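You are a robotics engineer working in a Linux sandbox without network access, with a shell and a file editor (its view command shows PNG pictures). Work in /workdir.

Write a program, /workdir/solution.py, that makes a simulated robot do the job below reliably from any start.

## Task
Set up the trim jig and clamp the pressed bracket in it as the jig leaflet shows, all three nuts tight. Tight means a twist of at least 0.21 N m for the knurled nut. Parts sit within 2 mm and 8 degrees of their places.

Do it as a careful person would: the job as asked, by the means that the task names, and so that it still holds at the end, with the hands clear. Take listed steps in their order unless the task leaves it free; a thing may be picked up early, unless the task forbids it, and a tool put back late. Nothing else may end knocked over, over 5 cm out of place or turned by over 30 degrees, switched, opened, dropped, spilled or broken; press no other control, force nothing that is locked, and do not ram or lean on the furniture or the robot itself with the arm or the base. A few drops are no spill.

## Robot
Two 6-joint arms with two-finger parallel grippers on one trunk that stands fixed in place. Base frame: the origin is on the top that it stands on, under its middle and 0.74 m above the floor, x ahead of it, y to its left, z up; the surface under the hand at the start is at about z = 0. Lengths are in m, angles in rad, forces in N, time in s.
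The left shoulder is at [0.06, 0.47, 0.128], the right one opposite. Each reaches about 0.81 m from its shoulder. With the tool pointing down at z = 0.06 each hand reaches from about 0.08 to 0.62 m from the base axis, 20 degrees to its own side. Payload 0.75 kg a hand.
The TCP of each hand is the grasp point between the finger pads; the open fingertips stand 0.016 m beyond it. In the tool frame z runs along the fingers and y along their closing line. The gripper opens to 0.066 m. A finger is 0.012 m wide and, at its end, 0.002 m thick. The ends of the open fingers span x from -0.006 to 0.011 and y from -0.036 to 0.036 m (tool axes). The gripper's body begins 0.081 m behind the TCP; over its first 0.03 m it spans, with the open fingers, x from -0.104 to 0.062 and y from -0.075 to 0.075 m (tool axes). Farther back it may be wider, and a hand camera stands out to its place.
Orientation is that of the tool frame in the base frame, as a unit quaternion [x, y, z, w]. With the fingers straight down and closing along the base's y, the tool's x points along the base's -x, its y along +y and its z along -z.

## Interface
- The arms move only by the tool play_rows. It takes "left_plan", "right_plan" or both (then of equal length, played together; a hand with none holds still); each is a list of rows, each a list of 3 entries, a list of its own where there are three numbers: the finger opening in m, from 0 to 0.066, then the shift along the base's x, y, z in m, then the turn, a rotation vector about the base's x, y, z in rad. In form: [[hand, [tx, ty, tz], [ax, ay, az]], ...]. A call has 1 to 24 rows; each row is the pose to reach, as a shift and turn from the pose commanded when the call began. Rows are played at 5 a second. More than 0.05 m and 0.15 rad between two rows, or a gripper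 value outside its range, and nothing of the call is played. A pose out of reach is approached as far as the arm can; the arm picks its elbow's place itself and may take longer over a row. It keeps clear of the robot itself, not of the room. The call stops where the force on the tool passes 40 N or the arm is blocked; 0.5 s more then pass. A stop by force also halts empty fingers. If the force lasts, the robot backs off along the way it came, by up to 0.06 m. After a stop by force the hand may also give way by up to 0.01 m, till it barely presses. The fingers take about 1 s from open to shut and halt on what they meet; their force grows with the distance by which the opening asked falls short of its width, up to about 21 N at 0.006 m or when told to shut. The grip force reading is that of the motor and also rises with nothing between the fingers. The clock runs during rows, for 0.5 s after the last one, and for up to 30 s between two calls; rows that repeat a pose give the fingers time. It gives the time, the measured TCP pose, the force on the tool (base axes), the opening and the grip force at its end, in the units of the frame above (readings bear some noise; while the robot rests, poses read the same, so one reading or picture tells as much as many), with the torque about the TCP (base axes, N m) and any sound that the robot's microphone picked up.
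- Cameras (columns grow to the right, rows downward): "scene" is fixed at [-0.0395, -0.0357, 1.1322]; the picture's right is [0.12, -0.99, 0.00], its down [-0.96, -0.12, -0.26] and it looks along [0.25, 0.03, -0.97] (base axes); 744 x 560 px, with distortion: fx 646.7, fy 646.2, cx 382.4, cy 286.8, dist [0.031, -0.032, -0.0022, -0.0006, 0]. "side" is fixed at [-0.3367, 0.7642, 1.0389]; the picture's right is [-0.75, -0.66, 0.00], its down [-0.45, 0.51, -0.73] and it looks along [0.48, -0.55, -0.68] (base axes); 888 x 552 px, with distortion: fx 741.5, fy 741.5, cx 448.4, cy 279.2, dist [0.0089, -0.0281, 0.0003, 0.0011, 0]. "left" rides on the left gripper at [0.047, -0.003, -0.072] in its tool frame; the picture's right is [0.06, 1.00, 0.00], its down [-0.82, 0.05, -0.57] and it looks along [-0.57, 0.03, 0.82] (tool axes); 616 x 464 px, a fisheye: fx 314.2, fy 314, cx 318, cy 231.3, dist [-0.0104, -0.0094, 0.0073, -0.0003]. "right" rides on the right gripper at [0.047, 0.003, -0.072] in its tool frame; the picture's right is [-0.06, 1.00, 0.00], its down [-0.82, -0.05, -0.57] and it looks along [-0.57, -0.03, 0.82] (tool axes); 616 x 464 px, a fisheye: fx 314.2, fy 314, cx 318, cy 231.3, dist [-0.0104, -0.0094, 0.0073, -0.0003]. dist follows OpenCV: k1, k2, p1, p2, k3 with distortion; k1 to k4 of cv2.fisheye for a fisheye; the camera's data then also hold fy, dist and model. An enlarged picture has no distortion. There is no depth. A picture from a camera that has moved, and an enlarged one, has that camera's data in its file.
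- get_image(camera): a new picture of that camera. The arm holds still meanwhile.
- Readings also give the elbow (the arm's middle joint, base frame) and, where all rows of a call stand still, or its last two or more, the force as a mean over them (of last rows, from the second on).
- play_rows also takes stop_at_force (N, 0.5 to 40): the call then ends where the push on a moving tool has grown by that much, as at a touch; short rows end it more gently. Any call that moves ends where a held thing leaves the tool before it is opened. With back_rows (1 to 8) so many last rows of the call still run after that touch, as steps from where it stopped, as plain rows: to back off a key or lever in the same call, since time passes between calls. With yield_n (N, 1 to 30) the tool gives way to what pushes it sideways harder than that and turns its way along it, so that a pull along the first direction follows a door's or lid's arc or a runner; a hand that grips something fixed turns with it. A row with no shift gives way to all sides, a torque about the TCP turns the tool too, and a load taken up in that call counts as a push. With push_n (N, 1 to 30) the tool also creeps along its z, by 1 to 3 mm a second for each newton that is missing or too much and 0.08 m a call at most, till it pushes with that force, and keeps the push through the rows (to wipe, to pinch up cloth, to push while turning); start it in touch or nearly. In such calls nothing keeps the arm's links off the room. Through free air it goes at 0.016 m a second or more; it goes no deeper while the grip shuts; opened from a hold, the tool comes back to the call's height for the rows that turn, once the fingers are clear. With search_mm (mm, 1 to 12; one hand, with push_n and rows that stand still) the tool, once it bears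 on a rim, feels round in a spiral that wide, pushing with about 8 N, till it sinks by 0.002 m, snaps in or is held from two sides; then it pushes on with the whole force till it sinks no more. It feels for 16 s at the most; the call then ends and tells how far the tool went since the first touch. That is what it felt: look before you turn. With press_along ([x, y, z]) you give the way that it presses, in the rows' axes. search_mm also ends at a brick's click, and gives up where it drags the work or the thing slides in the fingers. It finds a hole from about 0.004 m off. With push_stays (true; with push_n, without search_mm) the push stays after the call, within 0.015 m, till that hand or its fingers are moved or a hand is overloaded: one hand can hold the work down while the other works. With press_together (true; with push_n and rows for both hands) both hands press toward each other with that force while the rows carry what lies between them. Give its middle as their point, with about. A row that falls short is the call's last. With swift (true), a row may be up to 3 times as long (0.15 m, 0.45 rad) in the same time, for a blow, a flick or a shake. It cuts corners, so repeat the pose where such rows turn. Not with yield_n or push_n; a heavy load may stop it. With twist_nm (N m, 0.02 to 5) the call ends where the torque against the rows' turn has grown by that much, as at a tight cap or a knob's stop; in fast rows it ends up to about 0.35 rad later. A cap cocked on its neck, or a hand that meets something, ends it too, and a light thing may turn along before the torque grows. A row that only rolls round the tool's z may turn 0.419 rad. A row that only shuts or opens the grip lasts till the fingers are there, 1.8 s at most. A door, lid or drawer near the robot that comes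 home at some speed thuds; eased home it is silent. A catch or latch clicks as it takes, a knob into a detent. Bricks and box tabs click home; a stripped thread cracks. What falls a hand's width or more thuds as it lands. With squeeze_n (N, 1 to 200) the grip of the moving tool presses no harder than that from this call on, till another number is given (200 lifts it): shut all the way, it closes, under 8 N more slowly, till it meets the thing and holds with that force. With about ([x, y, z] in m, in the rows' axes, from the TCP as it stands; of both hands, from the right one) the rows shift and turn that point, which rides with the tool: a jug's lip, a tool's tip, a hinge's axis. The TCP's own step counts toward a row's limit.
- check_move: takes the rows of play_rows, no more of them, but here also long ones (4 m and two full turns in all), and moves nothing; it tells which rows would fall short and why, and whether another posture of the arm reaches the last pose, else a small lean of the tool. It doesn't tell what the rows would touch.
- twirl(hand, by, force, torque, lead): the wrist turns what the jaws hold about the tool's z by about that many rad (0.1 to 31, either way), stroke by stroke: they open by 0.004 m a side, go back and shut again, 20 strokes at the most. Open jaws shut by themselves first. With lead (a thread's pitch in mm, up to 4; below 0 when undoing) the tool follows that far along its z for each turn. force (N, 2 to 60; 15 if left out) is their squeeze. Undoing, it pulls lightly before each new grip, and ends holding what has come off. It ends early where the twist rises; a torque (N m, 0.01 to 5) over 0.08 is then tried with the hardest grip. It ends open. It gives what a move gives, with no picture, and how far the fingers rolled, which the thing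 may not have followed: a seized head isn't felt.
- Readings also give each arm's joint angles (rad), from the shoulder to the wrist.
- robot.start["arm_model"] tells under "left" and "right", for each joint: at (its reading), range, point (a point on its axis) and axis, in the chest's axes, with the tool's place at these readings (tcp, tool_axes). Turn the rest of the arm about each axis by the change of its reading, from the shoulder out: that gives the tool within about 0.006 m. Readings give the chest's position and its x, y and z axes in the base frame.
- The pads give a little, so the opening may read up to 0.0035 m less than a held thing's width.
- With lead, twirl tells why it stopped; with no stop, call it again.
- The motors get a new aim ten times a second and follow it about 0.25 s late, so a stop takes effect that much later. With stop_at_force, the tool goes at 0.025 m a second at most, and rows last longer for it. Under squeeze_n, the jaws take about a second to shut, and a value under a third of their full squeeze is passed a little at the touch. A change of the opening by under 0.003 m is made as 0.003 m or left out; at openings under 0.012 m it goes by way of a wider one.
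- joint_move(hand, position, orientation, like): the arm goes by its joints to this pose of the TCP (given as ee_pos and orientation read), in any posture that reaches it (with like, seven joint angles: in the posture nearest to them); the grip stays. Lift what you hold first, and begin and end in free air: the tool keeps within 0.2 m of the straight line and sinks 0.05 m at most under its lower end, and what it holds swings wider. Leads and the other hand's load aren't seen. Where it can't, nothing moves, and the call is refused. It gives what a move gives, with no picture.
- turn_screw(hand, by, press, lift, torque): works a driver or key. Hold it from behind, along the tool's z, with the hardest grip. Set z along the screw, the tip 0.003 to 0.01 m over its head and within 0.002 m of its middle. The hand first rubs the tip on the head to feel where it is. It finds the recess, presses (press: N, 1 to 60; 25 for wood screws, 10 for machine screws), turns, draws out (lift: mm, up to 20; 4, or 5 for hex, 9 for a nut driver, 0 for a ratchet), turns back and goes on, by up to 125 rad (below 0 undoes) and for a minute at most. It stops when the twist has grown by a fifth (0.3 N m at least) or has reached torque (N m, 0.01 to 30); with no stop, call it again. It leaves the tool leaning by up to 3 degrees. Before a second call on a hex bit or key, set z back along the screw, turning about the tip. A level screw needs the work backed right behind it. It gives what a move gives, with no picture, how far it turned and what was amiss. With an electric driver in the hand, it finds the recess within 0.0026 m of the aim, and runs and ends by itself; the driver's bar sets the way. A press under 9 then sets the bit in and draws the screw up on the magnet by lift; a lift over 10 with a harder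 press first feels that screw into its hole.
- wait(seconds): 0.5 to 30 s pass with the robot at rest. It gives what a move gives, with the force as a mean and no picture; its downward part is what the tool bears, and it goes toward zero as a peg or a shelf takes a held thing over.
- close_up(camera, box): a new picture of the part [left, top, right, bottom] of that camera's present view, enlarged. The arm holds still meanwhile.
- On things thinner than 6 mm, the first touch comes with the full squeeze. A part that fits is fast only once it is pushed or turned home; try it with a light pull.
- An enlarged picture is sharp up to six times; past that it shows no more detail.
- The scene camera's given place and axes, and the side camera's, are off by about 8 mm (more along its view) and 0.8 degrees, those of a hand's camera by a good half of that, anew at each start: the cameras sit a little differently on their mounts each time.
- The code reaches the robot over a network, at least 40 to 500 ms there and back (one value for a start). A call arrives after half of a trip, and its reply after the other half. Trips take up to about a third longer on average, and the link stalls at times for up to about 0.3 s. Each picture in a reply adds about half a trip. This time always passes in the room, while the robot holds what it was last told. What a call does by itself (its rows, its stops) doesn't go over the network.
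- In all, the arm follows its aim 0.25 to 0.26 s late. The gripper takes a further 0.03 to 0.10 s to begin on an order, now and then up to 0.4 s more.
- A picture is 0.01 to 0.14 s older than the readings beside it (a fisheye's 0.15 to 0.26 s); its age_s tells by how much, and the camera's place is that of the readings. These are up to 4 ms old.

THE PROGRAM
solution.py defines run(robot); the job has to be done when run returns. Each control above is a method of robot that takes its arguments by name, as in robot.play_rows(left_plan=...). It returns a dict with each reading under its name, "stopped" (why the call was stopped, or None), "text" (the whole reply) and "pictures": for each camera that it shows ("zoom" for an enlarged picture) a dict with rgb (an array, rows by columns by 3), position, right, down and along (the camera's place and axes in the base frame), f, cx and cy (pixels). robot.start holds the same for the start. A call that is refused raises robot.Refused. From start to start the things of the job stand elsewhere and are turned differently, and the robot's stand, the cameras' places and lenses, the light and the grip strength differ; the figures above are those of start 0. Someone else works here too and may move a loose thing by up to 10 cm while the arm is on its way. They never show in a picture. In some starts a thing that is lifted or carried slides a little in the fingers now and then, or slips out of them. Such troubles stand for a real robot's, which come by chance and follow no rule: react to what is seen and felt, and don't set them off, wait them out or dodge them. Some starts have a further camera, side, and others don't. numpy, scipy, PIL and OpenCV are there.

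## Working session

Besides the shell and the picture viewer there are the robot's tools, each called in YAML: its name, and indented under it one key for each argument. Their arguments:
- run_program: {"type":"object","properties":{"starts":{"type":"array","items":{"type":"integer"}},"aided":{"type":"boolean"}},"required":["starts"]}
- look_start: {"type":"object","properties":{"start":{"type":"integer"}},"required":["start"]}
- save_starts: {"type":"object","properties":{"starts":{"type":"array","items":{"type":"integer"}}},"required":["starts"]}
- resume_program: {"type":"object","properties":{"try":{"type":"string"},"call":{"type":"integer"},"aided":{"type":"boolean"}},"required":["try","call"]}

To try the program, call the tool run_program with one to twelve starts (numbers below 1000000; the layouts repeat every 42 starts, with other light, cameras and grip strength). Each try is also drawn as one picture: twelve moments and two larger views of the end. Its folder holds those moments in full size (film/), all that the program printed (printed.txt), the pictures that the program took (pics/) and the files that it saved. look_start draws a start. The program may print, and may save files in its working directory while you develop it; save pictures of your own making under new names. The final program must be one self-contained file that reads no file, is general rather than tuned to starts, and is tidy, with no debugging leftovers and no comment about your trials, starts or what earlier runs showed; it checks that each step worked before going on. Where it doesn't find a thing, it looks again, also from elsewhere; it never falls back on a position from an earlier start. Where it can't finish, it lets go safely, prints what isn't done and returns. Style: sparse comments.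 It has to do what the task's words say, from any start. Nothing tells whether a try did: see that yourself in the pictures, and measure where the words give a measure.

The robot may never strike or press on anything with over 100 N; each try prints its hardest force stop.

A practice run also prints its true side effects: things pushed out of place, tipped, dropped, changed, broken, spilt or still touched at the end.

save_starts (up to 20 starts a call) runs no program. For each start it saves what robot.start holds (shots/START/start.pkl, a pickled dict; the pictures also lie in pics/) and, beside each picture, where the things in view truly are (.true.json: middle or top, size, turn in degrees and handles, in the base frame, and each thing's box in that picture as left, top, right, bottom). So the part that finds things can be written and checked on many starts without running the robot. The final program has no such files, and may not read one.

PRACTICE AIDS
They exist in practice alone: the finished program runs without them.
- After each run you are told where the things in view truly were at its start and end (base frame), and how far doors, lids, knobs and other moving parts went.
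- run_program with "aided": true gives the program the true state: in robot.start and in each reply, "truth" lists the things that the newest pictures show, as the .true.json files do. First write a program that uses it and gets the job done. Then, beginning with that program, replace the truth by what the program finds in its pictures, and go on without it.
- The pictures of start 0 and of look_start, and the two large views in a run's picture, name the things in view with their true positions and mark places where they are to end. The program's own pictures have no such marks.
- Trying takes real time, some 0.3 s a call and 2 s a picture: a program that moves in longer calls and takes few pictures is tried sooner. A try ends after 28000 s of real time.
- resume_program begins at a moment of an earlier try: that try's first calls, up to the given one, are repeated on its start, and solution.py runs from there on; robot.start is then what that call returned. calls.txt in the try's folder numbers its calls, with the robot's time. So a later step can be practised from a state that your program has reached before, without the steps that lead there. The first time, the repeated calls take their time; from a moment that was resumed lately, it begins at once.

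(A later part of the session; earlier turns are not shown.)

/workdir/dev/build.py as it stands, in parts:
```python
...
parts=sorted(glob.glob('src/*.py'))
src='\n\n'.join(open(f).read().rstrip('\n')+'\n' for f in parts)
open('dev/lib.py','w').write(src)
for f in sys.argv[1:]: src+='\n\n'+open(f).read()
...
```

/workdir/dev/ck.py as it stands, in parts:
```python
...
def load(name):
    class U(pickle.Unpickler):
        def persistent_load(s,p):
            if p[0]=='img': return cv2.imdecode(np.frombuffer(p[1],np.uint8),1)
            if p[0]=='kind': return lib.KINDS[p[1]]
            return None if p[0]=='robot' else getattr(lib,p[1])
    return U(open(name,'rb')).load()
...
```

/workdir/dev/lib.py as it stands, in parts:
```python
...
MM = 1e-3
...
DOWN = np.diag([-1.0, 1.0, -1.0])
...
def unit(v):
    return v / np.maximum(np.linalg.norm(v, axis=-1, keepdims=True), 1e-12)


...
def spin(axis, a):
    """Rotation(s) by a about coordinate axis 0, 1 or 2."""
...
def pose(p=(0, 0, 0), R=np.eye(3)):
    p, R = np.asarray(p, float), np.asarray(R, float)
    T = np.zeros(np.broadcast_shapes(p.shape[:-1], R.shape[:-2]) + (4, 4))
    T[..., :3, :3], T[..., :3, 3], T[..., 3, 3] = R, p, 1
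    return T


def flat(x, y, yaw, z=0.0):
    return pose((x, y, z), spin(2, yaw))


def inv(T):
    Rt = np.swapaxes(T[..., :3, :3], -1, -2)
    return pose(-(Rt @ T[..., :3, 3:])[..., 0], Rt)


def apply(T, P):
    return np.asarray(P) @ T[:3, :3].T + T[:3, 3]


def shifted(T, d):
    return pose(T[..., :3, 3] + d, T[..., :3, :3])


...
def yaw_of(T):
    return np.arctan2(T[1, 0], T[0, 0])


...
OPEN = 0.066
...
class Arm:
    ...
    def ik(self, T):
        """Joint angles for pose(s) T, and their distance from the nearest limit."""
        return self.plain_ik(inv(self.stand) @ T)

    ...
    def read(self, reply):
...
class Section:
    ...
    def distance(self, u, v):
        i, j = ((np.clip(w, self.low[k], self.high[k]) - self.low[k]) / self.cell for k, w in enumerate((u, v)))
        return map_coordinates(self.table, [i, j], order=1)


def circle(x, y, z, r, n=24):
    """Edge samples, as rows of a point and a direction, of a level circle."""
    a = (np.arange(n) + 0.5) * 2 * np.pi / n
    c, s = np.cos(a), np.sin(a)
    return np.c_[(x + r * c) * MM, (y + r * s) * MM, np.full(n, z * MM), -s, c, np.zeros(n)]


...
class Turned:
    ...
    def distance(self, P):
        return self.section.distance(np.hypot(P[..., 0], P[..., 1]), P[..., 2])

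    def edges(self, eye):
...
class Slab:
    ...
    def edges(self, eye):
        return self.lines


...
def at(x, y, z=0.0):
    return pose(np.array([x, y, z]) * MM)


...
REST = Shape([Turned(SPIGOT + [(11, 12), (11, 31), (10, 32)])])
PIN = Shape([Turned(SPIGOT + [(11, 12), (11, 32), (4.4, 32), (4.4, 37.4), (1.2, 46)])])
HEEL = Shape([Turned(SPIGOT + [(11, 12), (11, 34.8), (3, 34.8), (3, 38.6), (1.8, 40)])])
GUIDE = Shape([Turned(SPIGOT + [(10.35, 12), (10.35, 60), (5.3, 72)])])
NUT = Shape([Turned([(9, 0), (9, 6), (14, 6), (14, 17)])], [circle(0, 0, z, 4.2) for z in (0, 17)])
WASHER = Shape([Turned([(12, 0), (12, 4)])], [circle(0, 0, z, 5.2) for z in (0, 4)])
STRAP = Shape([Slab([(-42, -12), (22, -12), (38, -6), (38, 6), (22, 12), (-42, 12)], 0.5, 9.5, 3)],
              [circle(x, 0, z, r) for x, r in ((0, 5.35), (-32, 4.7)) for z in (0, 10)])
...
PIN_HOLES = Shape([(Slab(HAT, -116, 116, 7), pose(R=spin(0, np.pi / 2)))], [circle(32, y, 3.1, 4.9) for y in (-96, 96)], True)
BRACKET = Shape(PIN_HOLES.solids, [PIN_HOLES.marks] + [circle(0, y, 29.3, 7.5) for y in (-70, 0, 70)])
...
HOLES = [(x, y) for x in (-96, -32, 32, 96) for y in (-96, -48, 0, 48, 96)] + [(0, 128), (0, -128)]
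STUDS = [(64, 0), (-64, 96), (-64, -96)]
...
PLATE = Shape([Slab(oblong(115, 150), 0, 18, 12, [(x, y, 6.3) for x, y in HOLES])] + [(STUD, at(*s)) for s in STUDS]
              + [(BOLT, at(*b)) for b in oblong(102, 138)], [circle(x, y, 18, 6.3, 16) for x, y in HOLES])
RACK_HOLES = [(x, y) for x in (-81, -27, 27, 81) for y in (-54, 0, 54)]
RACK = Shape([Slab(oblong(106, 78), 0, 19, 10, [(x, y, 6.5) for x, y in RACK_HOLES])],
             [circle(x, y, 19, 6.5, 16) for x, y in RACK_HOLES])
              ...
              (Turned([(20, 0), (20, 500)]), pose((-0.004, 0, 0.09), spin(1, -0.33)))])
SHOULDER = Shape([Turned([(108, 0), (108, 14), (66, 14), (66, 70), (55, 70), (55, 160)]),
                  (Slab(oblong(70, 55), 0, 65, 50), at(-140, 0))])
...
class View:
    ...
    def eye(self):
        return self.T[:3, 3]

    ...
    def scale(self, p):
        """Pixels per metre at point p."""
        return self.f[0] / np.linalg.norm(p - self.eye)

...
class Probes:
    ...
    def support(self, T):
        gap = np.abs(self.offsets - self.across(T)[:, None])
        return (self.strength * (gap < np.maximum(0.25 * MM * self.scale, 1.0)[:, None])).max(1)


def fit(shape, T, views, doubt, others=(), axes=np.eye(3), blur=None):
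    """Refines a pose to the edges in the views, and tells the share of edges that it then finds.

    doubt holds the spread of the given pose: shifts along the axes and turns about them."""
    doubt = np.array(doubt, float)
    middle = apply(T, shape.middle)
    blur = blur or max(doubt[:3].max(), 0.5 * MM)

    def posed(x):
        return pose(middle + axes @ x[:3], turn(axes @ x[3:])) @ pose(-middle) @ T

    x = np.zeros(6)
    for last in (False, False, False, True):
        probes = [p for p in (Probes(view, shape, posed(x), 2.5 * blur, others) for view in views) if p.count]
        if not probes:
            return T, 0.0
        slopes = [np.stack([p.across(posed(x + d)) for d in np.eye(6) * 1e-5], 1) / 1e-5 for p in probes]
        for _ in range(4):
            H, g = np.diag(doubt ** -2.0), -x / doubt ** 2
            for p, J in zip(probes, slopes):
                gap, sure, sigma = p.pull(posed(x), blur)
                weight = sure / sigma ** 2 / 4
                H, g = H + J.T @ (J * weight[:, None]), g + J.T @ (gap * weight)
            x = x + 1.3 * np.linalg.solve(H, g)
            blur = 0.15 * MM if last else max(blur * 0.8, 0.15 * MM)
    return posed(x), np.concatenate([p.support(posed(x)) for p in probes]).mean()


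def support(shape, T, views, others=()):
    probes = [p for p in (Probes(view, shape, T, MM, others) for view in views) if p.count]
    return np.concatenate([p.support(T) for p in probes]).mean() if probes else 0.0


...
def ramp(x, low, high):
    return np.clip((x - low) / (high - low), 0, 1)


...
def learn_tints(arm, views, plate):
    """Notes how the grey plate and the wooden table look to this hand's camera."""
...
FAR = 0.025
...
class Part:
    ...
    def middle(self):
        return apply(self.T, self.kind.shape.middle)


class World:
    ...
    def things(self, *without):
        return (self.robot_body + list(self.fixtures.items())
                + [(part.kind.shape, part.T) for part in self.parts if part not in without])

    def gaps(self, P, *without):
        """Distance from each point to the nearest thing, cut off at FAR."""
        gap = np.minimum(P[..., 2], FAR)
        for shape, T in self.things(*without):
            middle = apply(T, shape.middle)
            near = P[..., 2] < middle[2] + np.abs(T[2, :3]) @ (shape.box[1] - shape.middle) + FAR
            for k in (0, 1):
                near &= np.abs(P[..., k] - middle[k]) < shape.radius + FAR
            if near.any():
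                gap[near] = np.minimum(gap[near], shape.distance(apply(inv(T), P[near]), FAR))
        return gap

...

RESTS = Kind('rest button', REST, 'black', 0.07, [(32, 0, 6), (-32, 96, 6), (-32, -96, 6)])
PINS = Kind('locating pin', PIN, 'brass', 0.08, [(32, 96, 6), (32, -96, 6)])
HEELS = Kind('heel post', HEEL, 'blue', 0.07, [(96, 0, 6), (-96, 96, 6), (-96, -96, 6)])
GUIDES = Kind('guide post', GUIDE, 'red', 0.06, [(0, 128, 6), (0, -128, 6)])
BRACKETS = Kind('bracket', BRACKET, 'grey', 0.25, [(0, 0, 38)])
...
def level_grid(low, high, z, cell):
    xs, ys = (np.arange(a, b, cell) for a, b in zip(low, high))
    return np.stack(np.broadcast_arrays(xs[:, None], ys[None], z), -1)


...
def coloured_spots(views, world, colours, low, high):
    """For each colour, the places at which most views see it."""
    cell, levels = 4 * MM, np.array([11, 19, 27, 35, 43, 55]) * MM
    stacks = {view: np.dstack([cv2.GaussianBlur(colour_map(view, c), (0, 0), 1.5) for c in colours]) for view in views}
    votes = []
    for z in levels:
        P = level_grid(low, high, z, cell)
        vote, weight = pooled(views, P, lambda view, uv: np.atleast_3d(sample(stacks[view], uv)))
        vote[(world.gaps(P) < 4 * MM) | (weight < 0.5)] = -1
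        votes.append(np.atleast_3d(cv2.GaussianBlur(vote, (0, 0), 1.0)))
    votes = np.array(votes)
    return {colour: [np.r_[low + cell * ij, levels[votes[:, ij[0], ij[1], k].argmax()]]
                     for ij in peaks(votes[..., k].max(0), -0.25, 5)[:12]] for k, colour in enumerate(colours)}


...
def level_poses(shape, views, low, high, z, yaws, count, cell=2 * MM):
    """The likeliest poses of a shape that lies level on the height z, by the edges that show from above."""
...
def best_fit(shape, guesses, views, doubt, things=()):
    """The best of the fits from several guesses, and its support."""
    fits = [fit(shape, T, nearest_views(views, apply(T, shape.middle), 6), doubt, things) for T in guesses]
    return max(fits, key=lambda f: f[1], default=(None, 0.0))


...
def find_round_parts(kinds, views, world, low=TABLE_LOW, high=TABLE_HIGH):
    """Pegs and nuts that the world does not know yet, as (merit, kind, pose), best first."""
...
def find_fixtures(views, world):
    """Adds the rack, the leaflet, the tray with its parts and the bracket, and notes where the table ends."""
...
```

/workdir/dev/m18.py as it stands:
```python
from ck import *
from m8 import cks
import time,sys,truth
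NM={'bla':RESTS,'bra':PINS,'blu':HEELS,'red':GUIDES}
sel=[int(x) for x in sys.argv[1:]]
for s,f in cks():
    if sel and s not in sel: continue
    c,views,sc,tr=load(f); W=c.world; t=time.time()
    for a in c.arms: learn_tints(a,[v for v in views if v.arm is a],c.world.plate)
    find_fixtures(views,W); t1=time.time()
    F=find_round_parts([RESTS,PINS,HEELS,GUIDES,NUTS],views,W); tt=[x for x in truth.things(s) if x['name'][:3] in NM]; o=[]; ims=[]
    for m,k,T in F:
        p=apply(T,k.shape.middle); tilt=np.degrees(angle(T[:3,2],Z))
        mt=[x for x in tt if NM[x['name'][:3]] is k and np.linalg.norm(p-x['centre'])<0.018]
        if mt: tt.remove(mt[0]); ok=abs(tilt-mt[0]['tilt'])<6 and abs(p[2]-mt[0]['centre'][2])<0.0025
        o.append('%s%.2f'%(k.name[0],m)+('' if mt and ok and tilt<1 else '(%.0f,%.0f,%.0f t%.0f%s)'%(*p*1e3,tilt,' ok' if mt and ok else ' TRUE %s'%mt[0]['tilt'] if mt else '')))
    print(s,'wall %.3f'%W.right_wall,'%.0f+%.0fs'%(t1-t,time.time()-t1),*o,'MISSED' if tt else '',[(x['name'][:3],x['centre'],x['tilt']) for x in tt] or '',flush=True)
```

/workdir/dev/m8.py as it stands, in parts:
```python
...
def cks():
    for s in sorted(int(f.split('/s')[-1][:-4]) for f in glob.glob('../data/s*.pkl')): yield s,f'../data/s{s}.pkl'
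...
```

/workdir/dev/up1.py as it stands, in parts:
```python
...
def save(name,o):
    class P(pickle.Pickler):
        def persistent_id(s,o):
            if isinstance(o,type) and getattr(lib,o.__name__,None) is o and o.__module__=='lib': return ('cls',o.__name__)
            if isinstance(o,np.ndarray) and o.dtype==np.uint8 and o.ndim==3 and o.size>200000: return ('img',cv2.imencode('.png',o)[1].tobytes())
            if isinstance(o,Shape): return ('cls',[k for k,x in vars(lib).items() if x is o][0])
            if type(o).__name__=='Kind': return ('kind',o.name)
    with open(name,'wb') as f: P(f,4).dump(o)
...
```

```bash
cd /workdir
cat > src/42_kinds.py <<'EOF'
# ---------------------------------------------------------------- the kinds of parts

class Hold:
    """A way to hold a part: the pads' point (tool x, z) lies on the part's point; all in mm and degrees."""

    def __init__(self, point, pad, pitch, width, cost=0.0, frame=np.eye(3), final=True):
        R = frame @ spin(1, -np.radians(pitch)) @ DOWN
        self.G = pose((np.array(point) - R @ (pad[0], 0, pad[1])) * MM, R)
        self.width, self.cost, self.final = width * MM, cost, final


PITCHES = (0, 15, -15, 28, -28, 40, -40, 50, -50, 62, -62, 76, -76, 90, -90, 110, -110, 130, -130)
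ENDWISE = spin(0, np.pi / 2)


def peg_holds(width, length, heights):
    holds = [Hold((0, 0, height), pad, pitch, width, cost + extra, final=abs(pitch) < 65)
             for height, cost in heights for pad, extra in (((3.5, 7), 0), ((4.5, 10.5), 0.08)) for pitch in PITCHES]
    holds += [Hold((0, 0, 6), (4.5, 12.5), pitch, 11.8, 0.9, final=False) for pitch in (90, -90, 70, -70, 110, -110)]
    if length < 50:
        holds.append(Hold((0, 0, length / 2), (4, 9), 0, length, 0.8, ENDWISE, False))
    return holds


def bar_holds(points, pad, width, frame):
    return [Hold(point, pad, pitch, width, cost + abs(pitch) / 150, frame @ spin(2, yaw))
            for point, cost in points for yaw in (0, np.pi) for pitch in PITCHES[:7]]


class Kind:
    """A kind of part. Its seats are given in the plate's frame; it slides into them over the depth (mm)."""

    def __init__(self, name, shape, colour, mass, seats, depth, holds, flips=False):
        self.name, self.shape, self.colour, self.mass = name, shape, colour, mass
        self.seats = [at(*seat[:3]) @ flat(0, 0, np.radians(seat[3]) if seat[3:] else 0) for seat in seats]
        self.depth, self.holds = depth * MM, holds
        self.round = isinstance(shape.solids[0][0], Turned)
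        self.symmetries = pose(R=spin(2, np.arange(24 if self.round else 1) * np.pi / 12))
        if flips:
            over = pose(shape.middle * (0, 0, 2), spin(0, np.pi))
            self.symmetries = np.concatenate([self.symmetries, over @ self.symmetries])
        step = max(shape.radius / 25, 0.8 * MM)
        grid = np.stack(np.meshgrid(*(np.arange(a + step / 2, b, step) for a, b in shape.box.T)), -1).reshape(-1, 3)
        self.body = grid[shape.distance(grid) < 0]
        self.centre = self.body.mean(0) * ((0, 0, 1) if self.round else 1)
        lines = shape.edges(X)[:, :3]
        if self.round:
            lines = np.vstack([lines @ spin(2, a) for a in np.arange(4) * np.pi / 4])
        self.skin = lines[np.unique(np.floor(lines / (4 * MM)), axis=0, return_index=True)[1]]


RESTS = Kind('rest button', REST, 'black', 0.07, [(32, 0, 6), (-32, 96, 6), (-32, -96, 6)], 12,
             peg_holds(22, 32, [(24.5, 0), (28, 0.2), (20, 0.1)]))
PINS = Kind('locating pin', PIN, 'brass', 0.08, [(32, 96, 6), (32, -96, 6)], 12,
            peg_holds(22, 46, [(24.5, 0), (28, 0.2), (20, 0.1)]))
HEELS = Kind('heel post', HEEL, 'blue', 0.07, [(96, 0, 6), (-96, 96, 6), (-96, -96, 6)], 12,
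             peg_holds(22, 40, [(26, 0), (30, 0.2), (20, 0.1)]))
GUIDES = Kind('guide post', GUIDE, 'red', 0.06, [(0, 128, 6), (0, -128, 6)], 12,
              peg_holds(20.7, 72, [(38, 0), (50, 0.1), (26, 0.1)]))
BRACKETS = Kind('bracket', BRACKET, 'grey', 0.25, [(0, 0, 38)], 14,
                bar_holds([((0, 0, 18), 0), ((0, 20, 18), 0.5), ((0, -20, 18), 0.5)], (3.5, 7), 37, spin(2, np.pi / 2)))
STRAPS = Kind('strap', STRAP, 'grey', 0.06, [(x, y, 41, 180 * (x > 0)) for x, y in STUDS], 25.7,
              bar_holds([((-5, 0, 5), 0), ((-20, 0, 5), 0.3), ((10, 0, 5), 0.3)], (4.5, 12.5), 24, np.eye(3)), True)
WASHERS = Kind('washer', WASHER, 'grey', 0.01, [(x, y, 51) for x, y in STUDS], 15.7,
               [Hold((0, 0, 2), (4.5, z), pitch, 24, cost + abs(pitch) / 150)
                for z, cost in ((11, 0), (14.7, 0.4)) for pitch in PITCHES[:7]], True)
NUTS = Kind('nut', NUT, 'brass', 0.04, [(x, y, 55) for x, y in STUDS], 11.7,
            [Hold((0, 0, 11.5), (0, 6.5), 0, 28), Hold((0, 0, 8.5), (4, 9), 0, 17, 0.8, ENDWISE, False)]
            + [Hold((0, 0, 11.5), pad, pitch, 28, cost, final=False)
               for pad, cost in (((3.5, 7), 0.05), ((4.5, 11), 0.12)) for pitch in PITCHES])
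PEGS = [RESTS, PINS, HEELS, GUIDES]
ORDER = PEGS + [BRACKETS, STRAPS, WASHERS, NUTS]
EOF
cat > src/50_plan.py <<'EOF'
# ---------------------------------------------------------------- planning how a part gets to its seat

LIFT = 0.045
GAPES = (15 * MM, 7 * MM)


class Place:
    """A pose for a part. One on a fixture is reached by sliding down over the depth."""

    def __init__(self, T, cost=0.0, fixture=None, depth=0.0, seat=None):
        self.T, self.cost, self.fixture, self.depth, self.seat = T, cost, fixture, depth, seat


class Stance:
    """How an arm holds a part at a place."""

    def __init__(self, arm, hold, place, symmetry, opening):
        self.arm, self.hold, self.place, self.symmetry, self.opening = arm, hold, place, symmetry, opening
        self.tool = place.T @ symmetry @ hold.G


def way_in(T):
    """The direction from which open fingers come to pose(s) T: as nearly from above as they can."""
    return unit(Z - T[..., 2:3, 1] * T[..., :3, 1])


def reach_costs(arm, T):
    """The cost of working at tool poses T, as far as the arm alone goes."""
    margin = np.minimum(arm.ik(T)[1], arm.ik(shifted(T, LIFT * way_in(T)))[1] + 0.03)
    tilt = np.arccos(np.clip(-T[..., 2, 2], -1, 1))
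    cost = 0.3 * tilt ** 2 + 0.5 * ramp(margin, 0.25, 0) ** 2 + np.abs(T[..., 2, 1])
    return np.where((margin > 0) & (tilt < 1.15) & (np.abs(T[..., 2, 1]) < 0.6), cost, np.inf)


def room_costs(world, arm, T, width, *without):
    """The cost of the narrowness at tool poses T and above them, and the best opening for each."""
    poses = shifted(T[:, None], np.array([0, 0.3, 1])[:, None] * LIFT * way_in(T)[:, None])
    q = arm.ik(poses)[0].reshape(-1, 6)
    costs, openings = np.full(len(T), np.inf), np.zeros(len(T))
    for gape, extra in zip(GAPES, (0, 0.25)):
        if costs.min() > extra + 0.1:
            opening = min(width + gape, OPEN)
            room = world.room(arm, q, opening, *without).reshape(len(T), -1).min(1)
            cost = np.where(room > 0.6 * MM, extra + 0.8 * ramp(room, 0.009, 0) ** 2, np.inf)
            openings[cost < costs], costs = opening, np.minimum(cost, costs)
    return costs, openings


def is_free(world, part, T, margin):
    """Whether the other loose parts leave room for the part at pose T and above it."""
    P = apply(T, part.kind.skin) + np.arange(0.003, LIFT, 0.007)[:, None, None] * Z
    return all(other.kind.shape.distance(apply(inv(other.T), P)).min() > margin for other in world.parts
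               if other is not part and other.seat is None and np.linalg.norm(other.middle - T[:3, 3]) < 0.25)


def seats_for(world, part):
    taken = [other.seat for other in world.parts if other.kind is part.kind]
    return [Place(world.plate @ T, 0, PLATE, part.kind.depth, i) for i, T in enumerate(part.kind.seats) if i not in taken]


def table_spots(world, part, count):
    """Free spots on the table: spread out, roomy and near the middle."""
    P = level_grid((0.13, -0.4), (0.52, 0.45), 0.0, 0.01).reshape(-1, 3)
    reach = np.linalg.norm((part.kind.skin - part.kind.centre)[:, :2], axis=1).max()
    around = np.vstack([circle(0, 0, 12, r / MM, 12)[:, :3] for r in np.linspace(0.01, reach + 0.028, 4)])
    room = world.gaps(P[:, None] + around, part).min(1)
    worth = np.where(room > 3 * MM, room * 10 - np.abs(P[:, 1] - 0.01), -np.inf)
    spots = []
    while len(spots) < count and worth.max() > -np.inf:
        spots.append(P[worth.argmax()])
        worth[np.linalg.norm(P - spots[-1], axis=1) < 0.06 + 0.025 * len(spots)] = -np.inf
    return spots


def stopovers(world, part):
    """Places where the part can be set down and taken anew."""
    kind, places = part.kind, []
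    if kind in PEGS:
        wanted = [tuple(np.round(T[:2, 3] / MM)) for peg in PEGS for T in peg.seats]
        holes = [(PLATE, at(*xy, 6), 0.3) for xy in HOLES if xy not in wanted]
        holes += [(RACK, at(*xy, 7), 0.1) for xy in RACK_HOLES if RACK in world.fixtures]
        places += [Place(world.fixtures[fixture] @ T, cost, fixture, kind.depth) for fixture, T, cost in holes]
    for p in table_spots(world, part, 6):
        for yaw in np.arange(8) * np.pi / 4:
            if kind not in PEGS and (yaw == 0 or not kind.round):
                places.append(Place(flat(*p[:2], yaw), 0.1))
            if kind in PEGS or kind is NUTS:
                R = spin(2, yaw) @ spin(1, np.pi / 2)
                places.append(Place(pose(p + kind.shape.box[1, 0] * Z - R @ kind.centre, R), 0.6))
    return [place for place in places if is_free(world, part, place.T, 4 * MM)]


def plan(world, arms, part, goals, stops=(), held=None, shunned=()):
    """The cheapest transfers, as pairs of stances, that bring a part to one of the goals, and their cost.

    held is the arm and hold where the part is in a hand already. Collisions are checked only where it matters."""
    kind = part.kind
    goals = [goal for goal in goals if is_free(world, part, goal.T, 1.5 * MM)]
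    if not goals or not (held or is_free(world, part, part.T, -1.5 * MM)):
        return np.inf, None
    places = [Place(part.T), *stops, *goals]
    holds = [held[1]] * bool(held) + kind.holds
    grips = [(arm, hold) for arm in arms for hold in holds]
    tools = np.array([place.T for place in places])[:, None, None] @ kind.symmetries @ np.array([h.G for h in holds])[:, None]
    costs = np.concatenate([reach_costs(arm, tools) for arm in arms], 1)
    for i, place in enumerate(places):
        if place.seat is not None:
            costs[i, [not hold.final for _, hold in grips]] = np.inf
    for arm, T in shunned:
        alike = np.abs(tools - T).max((-2, -1)) < 0.3
        alike &= np.linalg.norm(tools[..., :3, 3] - T[:3, 3], axis=-1) < 0.012
        costs[:, arms.index(arm) * len(holds):][:, :len(holds)] += 0.7 * alike
    checked = {}
    if held:
        costs[0] = np.inf
        costs[0, grips.index(held), 0], checked[0, grips.index(held)] = 0, np.zeros(len(kind.symmetries))
    fixed = np.array([hold.cost + 1 for _, hold in grips])
    extra = np.array([place.cost for place in places])
    while True:
        least = costs.min(2)
        ways = least[:, None] + least[None] + fixed
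        step = ways.min(2) + extra
        step[len(places) - len(goals):] = step[:, 0] = np.inf
        total, paths = step[0], [[0, i] for i in range(len(places))]
        for _ in range(3 * bool(stops)):
            via = (total[:, None] + step).argmin(0)
            longer = total[via] + step[via, np.arange(len(places))]
            paths = [paths[v] + [i] if longer[i] < total[i] else paths[i] for i, v in enumerate(via)]
            total = np.minimum(total, longer)
        goal = len(places) - len(goals) + total[-len(goals):].argmin()
        if total[goal] == np.inf:
            return np.inf, None
        used = [(i, ways[a, b].argmin()) for a, b in zip(paths[goal], paths[goal][1:]) for i in (a, b)]
        unchecked = [key for key in used if key not in checked]
        if not unchecked:
            break
        for i, g in unchecked[:1] + [key for key in unchecked[1:] if key[0] == goal]:
            (arm, hold), possible = grips[g], np.isfinite(costs[i, g])
            checked[i, g] = np.zeros(len(possible))
            narrow, checked[i, g][possible] = room_costs(world, arm, tools[i, g % len(holds), possible], hold.width, part)
            costs[i, g, possible] += narrow
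    stances = [Stance(*grips[g], places[i], kind.symmetries[k := costs[i, g].argmin()], checked[i, g][k]) for i, g in used]
    return total[goal], list(zip(stances[::2], stances[1::2]))
EOF
python3 - <<'EOF'
s=open('/workdir/src/40_world.py').read()
s=s.replace('''    def gaps(self, P, *without):
        """Distance from each point to the nearest thing, cut off at FAR."""
        gap = np.minimum(P[..., 2], FAR)
        for shape, T in self.things(*without):
''','''    def gaps(self, P, *without, floor=0.0):
        """Distance from each point to the nearest thing, cut off at FAR."""
        gap = np.minimum(P[..., 2] - floor, FAR)
        low, high = (f(P.reshape(-1, 3), 0) for f in (np.min, np.max))
        for shape, T in self.things(*without):
''')
s=s.replace('''            middle = apply(T, shape.middle)
            near = P[..., 2] < middle[2] + np.abs(T[2, :3]) @ (shape.box[1] - shape.middle) + FAR
            for k in (0, 1):
                near &= np.abs(P[..., k] - middle[k]) < shape.radius + FAR
''','''            middle, half = apply(T, shape.middle), np.abs(T[:3, :3]) @ (shape.box[1] - shape.middle) + FAR
            if (middle + half < low).any() or (middle - half > high).any():
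                continue
            near = P[..., 2] < middle[2] + half[2]
            for k in (0, 1):
                near &= np.abs(P[..., k] - middle[k]) < half[k]
''')
s=s.replace(", floor=0.0):","):").replace("P[..., 2] - floor, FAR","P[..., 2], FAR")
open('/workdir/src/40_world.py','w').write(s)
s=open('/workdir/src/15_shapes.py').read()
s=s.replace("(66, 70), (55, 70), (55, 160)]),","(78, 14), (78, 80), (62, 80), (62, 160)]),").replace("(108, 14), (66, 14), (78, 14)","(108, 14), (78, 14)")
open('/workdir/src/15_shapes.py','w').write(s)
s=open('/workdir/src/45_find.py').read()
s=s.replace("        vote[(world.gaps(P) < 4 * MM) | (weight < 0.5)] = -1\n","""        vote[(world.gaps(P) < 6 * MM) | (weight < 0.5)] = -1
""")
s+='''

def find_bracket(views, world, low, high, *without):
    guesses = level_poses(BRACKET, views, low, high, 0, np.radians(np.arange(0, 180, 2.5)), 2)
    T, found_edges = best_fit(BRACKET, guesses, views, [2 * MM, 2 * MM, 1e-4, 1e-4, 1e-4, 0.02], world.things(*without))
    return (0.0, None) if T is None else (found_edges, right_way_round(T, views))


def right_way_round(T, views):
    """Of the bracket's two half turns, the one at which its pin holes are seen."""
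    near = [view for view in views if view.scale(T[:3, 3]) > 700]
    return max((T, T @ flat(0, 0, np.pi)), key=lambda S: support(PIN_HOLES, S, near))
'''
open('/workdir/src/45_find.py','w').write(s)
EOF
grep -n "SHOULDER =" -A2 src/15_shapes.py; python3 dev/build.py; echo 'KINDS={k.name:k for k in ORDER}' > dev/kinds.py; sed -i "s/^open('dev\/lib.py','w').write(src)/open('dev\/lib.py','w').write(src+open('dev\/kinds.py').read())/" dev/build.py; echo 'KINDS={k.name:k for k in ORDER}' >> dev/devlog.py; python3 dev/build.py; cd dev; cat > m19.py <<'EOF'
from ck import *
from m8 import cks
from up1 import save
import time,sys
sel=[int(x) for x in sys.argv[1:]]
for s,f in cks():
    if s not in sel: continue
    c,views,sc,tr=load(f); W=c.world
    for a in c.arms: learn_tints(a,[v for v in views if v.arm is a],c.world.plate)
    find_fixtures(views,W); e,B=find_bracket(views,W,np.array([0.08,-0.86]),np.array([0.68,-0.25])); W.parts.append(Part(BRACKETS,B))
    F=find_round_parts(PEGS+[NUTS],views,W)
    for k in PEGS+[NUTS]: W.parts+=[Part(k,T) for m,kk,T in F if kk is k][:len(k.seats)]
    print(s,np.degrees(yaw_of(B)).round(),[round(support(PIN_HOLES,S,[v for v in views if v.scale(B[:3,3])>700]),2) for S in(B,B@flat(0,0,np.pi))],[round(m,2) for m,k,T in F if k is RESTS],flush=True)
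    save(f'../data/w{s}.pkl',(c.arms,W))
EOF
(python3 m19.py 0 1 2 3 5 8 > o1.txt &  python3 m19.py 19 20 24 31 37 > o2.txt; wait); cat o1.txt o2.txt | sed 's/np.float64//g'
```

```text
161:SHOULDER = Shape([Turned([(108, 0), (108, 14), (78, 14), (78, 80), (62, 80), (62, 160)]),
162-                  (Slab(oblong(70, 55), 0, 65, 50), at(-140, 0))])
1543 lines
1543 lines
0 -84.0 [np.float32(0.58), np.float32(0.01)] [(1.49), (1.45), (1.38), (0.91), (0.85), (0.85), (0.84), (0.74)]
1 112.0 [np.float32(0.58), np.float32(0.12)] [(1.51), (1.49), (1.44), (0.95), (0.92), (0.88), (0.87), (0.65)]
2 -123.0 [np.float32(0.53), np.float32(0.01)] [(1.44), (1.43), (1.42), (0.96), (0.93), (0.86), (0.85), (0.83), (0.75)]
3 119.0 [np.float32(0.7), np.float32(0.1)] [(1.44), (1.44), (1.42), (1.05), (0.99), (0.92), (0.89), (0.87)]
5 144.0 [np.float32(0.64), np.float32(0.12)] [(1.5), (1.44), (1.37), (0.95), (0.92), (0.83), (0.71)]
8 -29.0 [np.float32(0.42), np.float32(0.01)] [(1.51), (1.43), (1.43), (0.95), (0.93), (0.89), (0.83), (0.82), (0.57), (0.5)]
19 -97.0 [np.float32(0.28), np.float32(0.03)] [(1.5), (1.46), (1.26), (0.93), (0.86), (0.85), (0.84), (0.8), (0.77)]
20 116.0 [np.float32(0.7), np.float32(0.07)] [(1.54), (1.52), (1.5), (0.93), (0.87), (0.81), (0.79), (0.75), (0.63)]
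24 86.0 [np.float32(0.68), 0.0] [(1.48), (1.4), (1.0), (0.96), (0.9), (0.89), (0.87), (0.75)]
31 -85.0 [np.float32(0.57), np.float32(0.01)] [(1.45), (1.41), (1.36), (0.87), (0.85), (0.8), (0.73)]
37 -78.0 [np.float32(0.31), np.float32(0.05)] [(1.41), (1.4), (1.13), (1.04), (0.95), (0.94), (0.82), (0.79), (0.74)]
```

```bash
cd /workdir; ls src dev data; wc -l src/*
```

```text
data:
s0.pkl
s1.pkl
s19.pkl
s2.pkl
s20.pkl
s24.pkl
s3.pkl
s31.pkl
s37.pkl
s5.pkl
s8.pkl
w0.pkl
w1.pkl
w19.pkl
w2.pkl
w20.pkl
w24.pkl
w3.pkl
w31.pkl
w37.pkl
w5.pkl
w8.pkl

dev:
build.py
cal6.pkl
calfit.py
calfit2.py
calfit3.py
calfit4.py
camlib.py
ck.py
devlog.py
fr.py
k2.py
kin.py
kinds.py
lib.py
m1.py
m10.py
m11.py
m12.py
m13.py
m14.py
m15.py
m16.py
m17.py
m18.py
m19.py
m2.py
m3.py
m4.py
m5.py
m6.py
m7.py
m8.py
m9.py
mont.py
o1.txt
o2.txt
plot.py
pnp0.py
t1.py
t2.py
truth.py
up1.py
vload.py
x0.py
x1.py
x2.py
x3.py
x4.py

src:
00_head.py
10_arm.py
15_shapes.py
20_view.py
25_fit.py
30_calib.py
35_colour.py
40_world.py
42_kinds.py
45_find.py
50_plan.py
60_cell.py
   86 src/00_head.py
  228 src/10_arm.py
  162 src/15_shapes.py
  112 src/20_view.py
  104 src/25_fit.py
  110 src/30_calib.py
   57 src/35_colour.py
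  136 src/40_world.py
   72 src/42_kinds.py
  224 src/45_find.py
  143 src/50_plan.py
   87 src/60_cell.py
 1521 total
```

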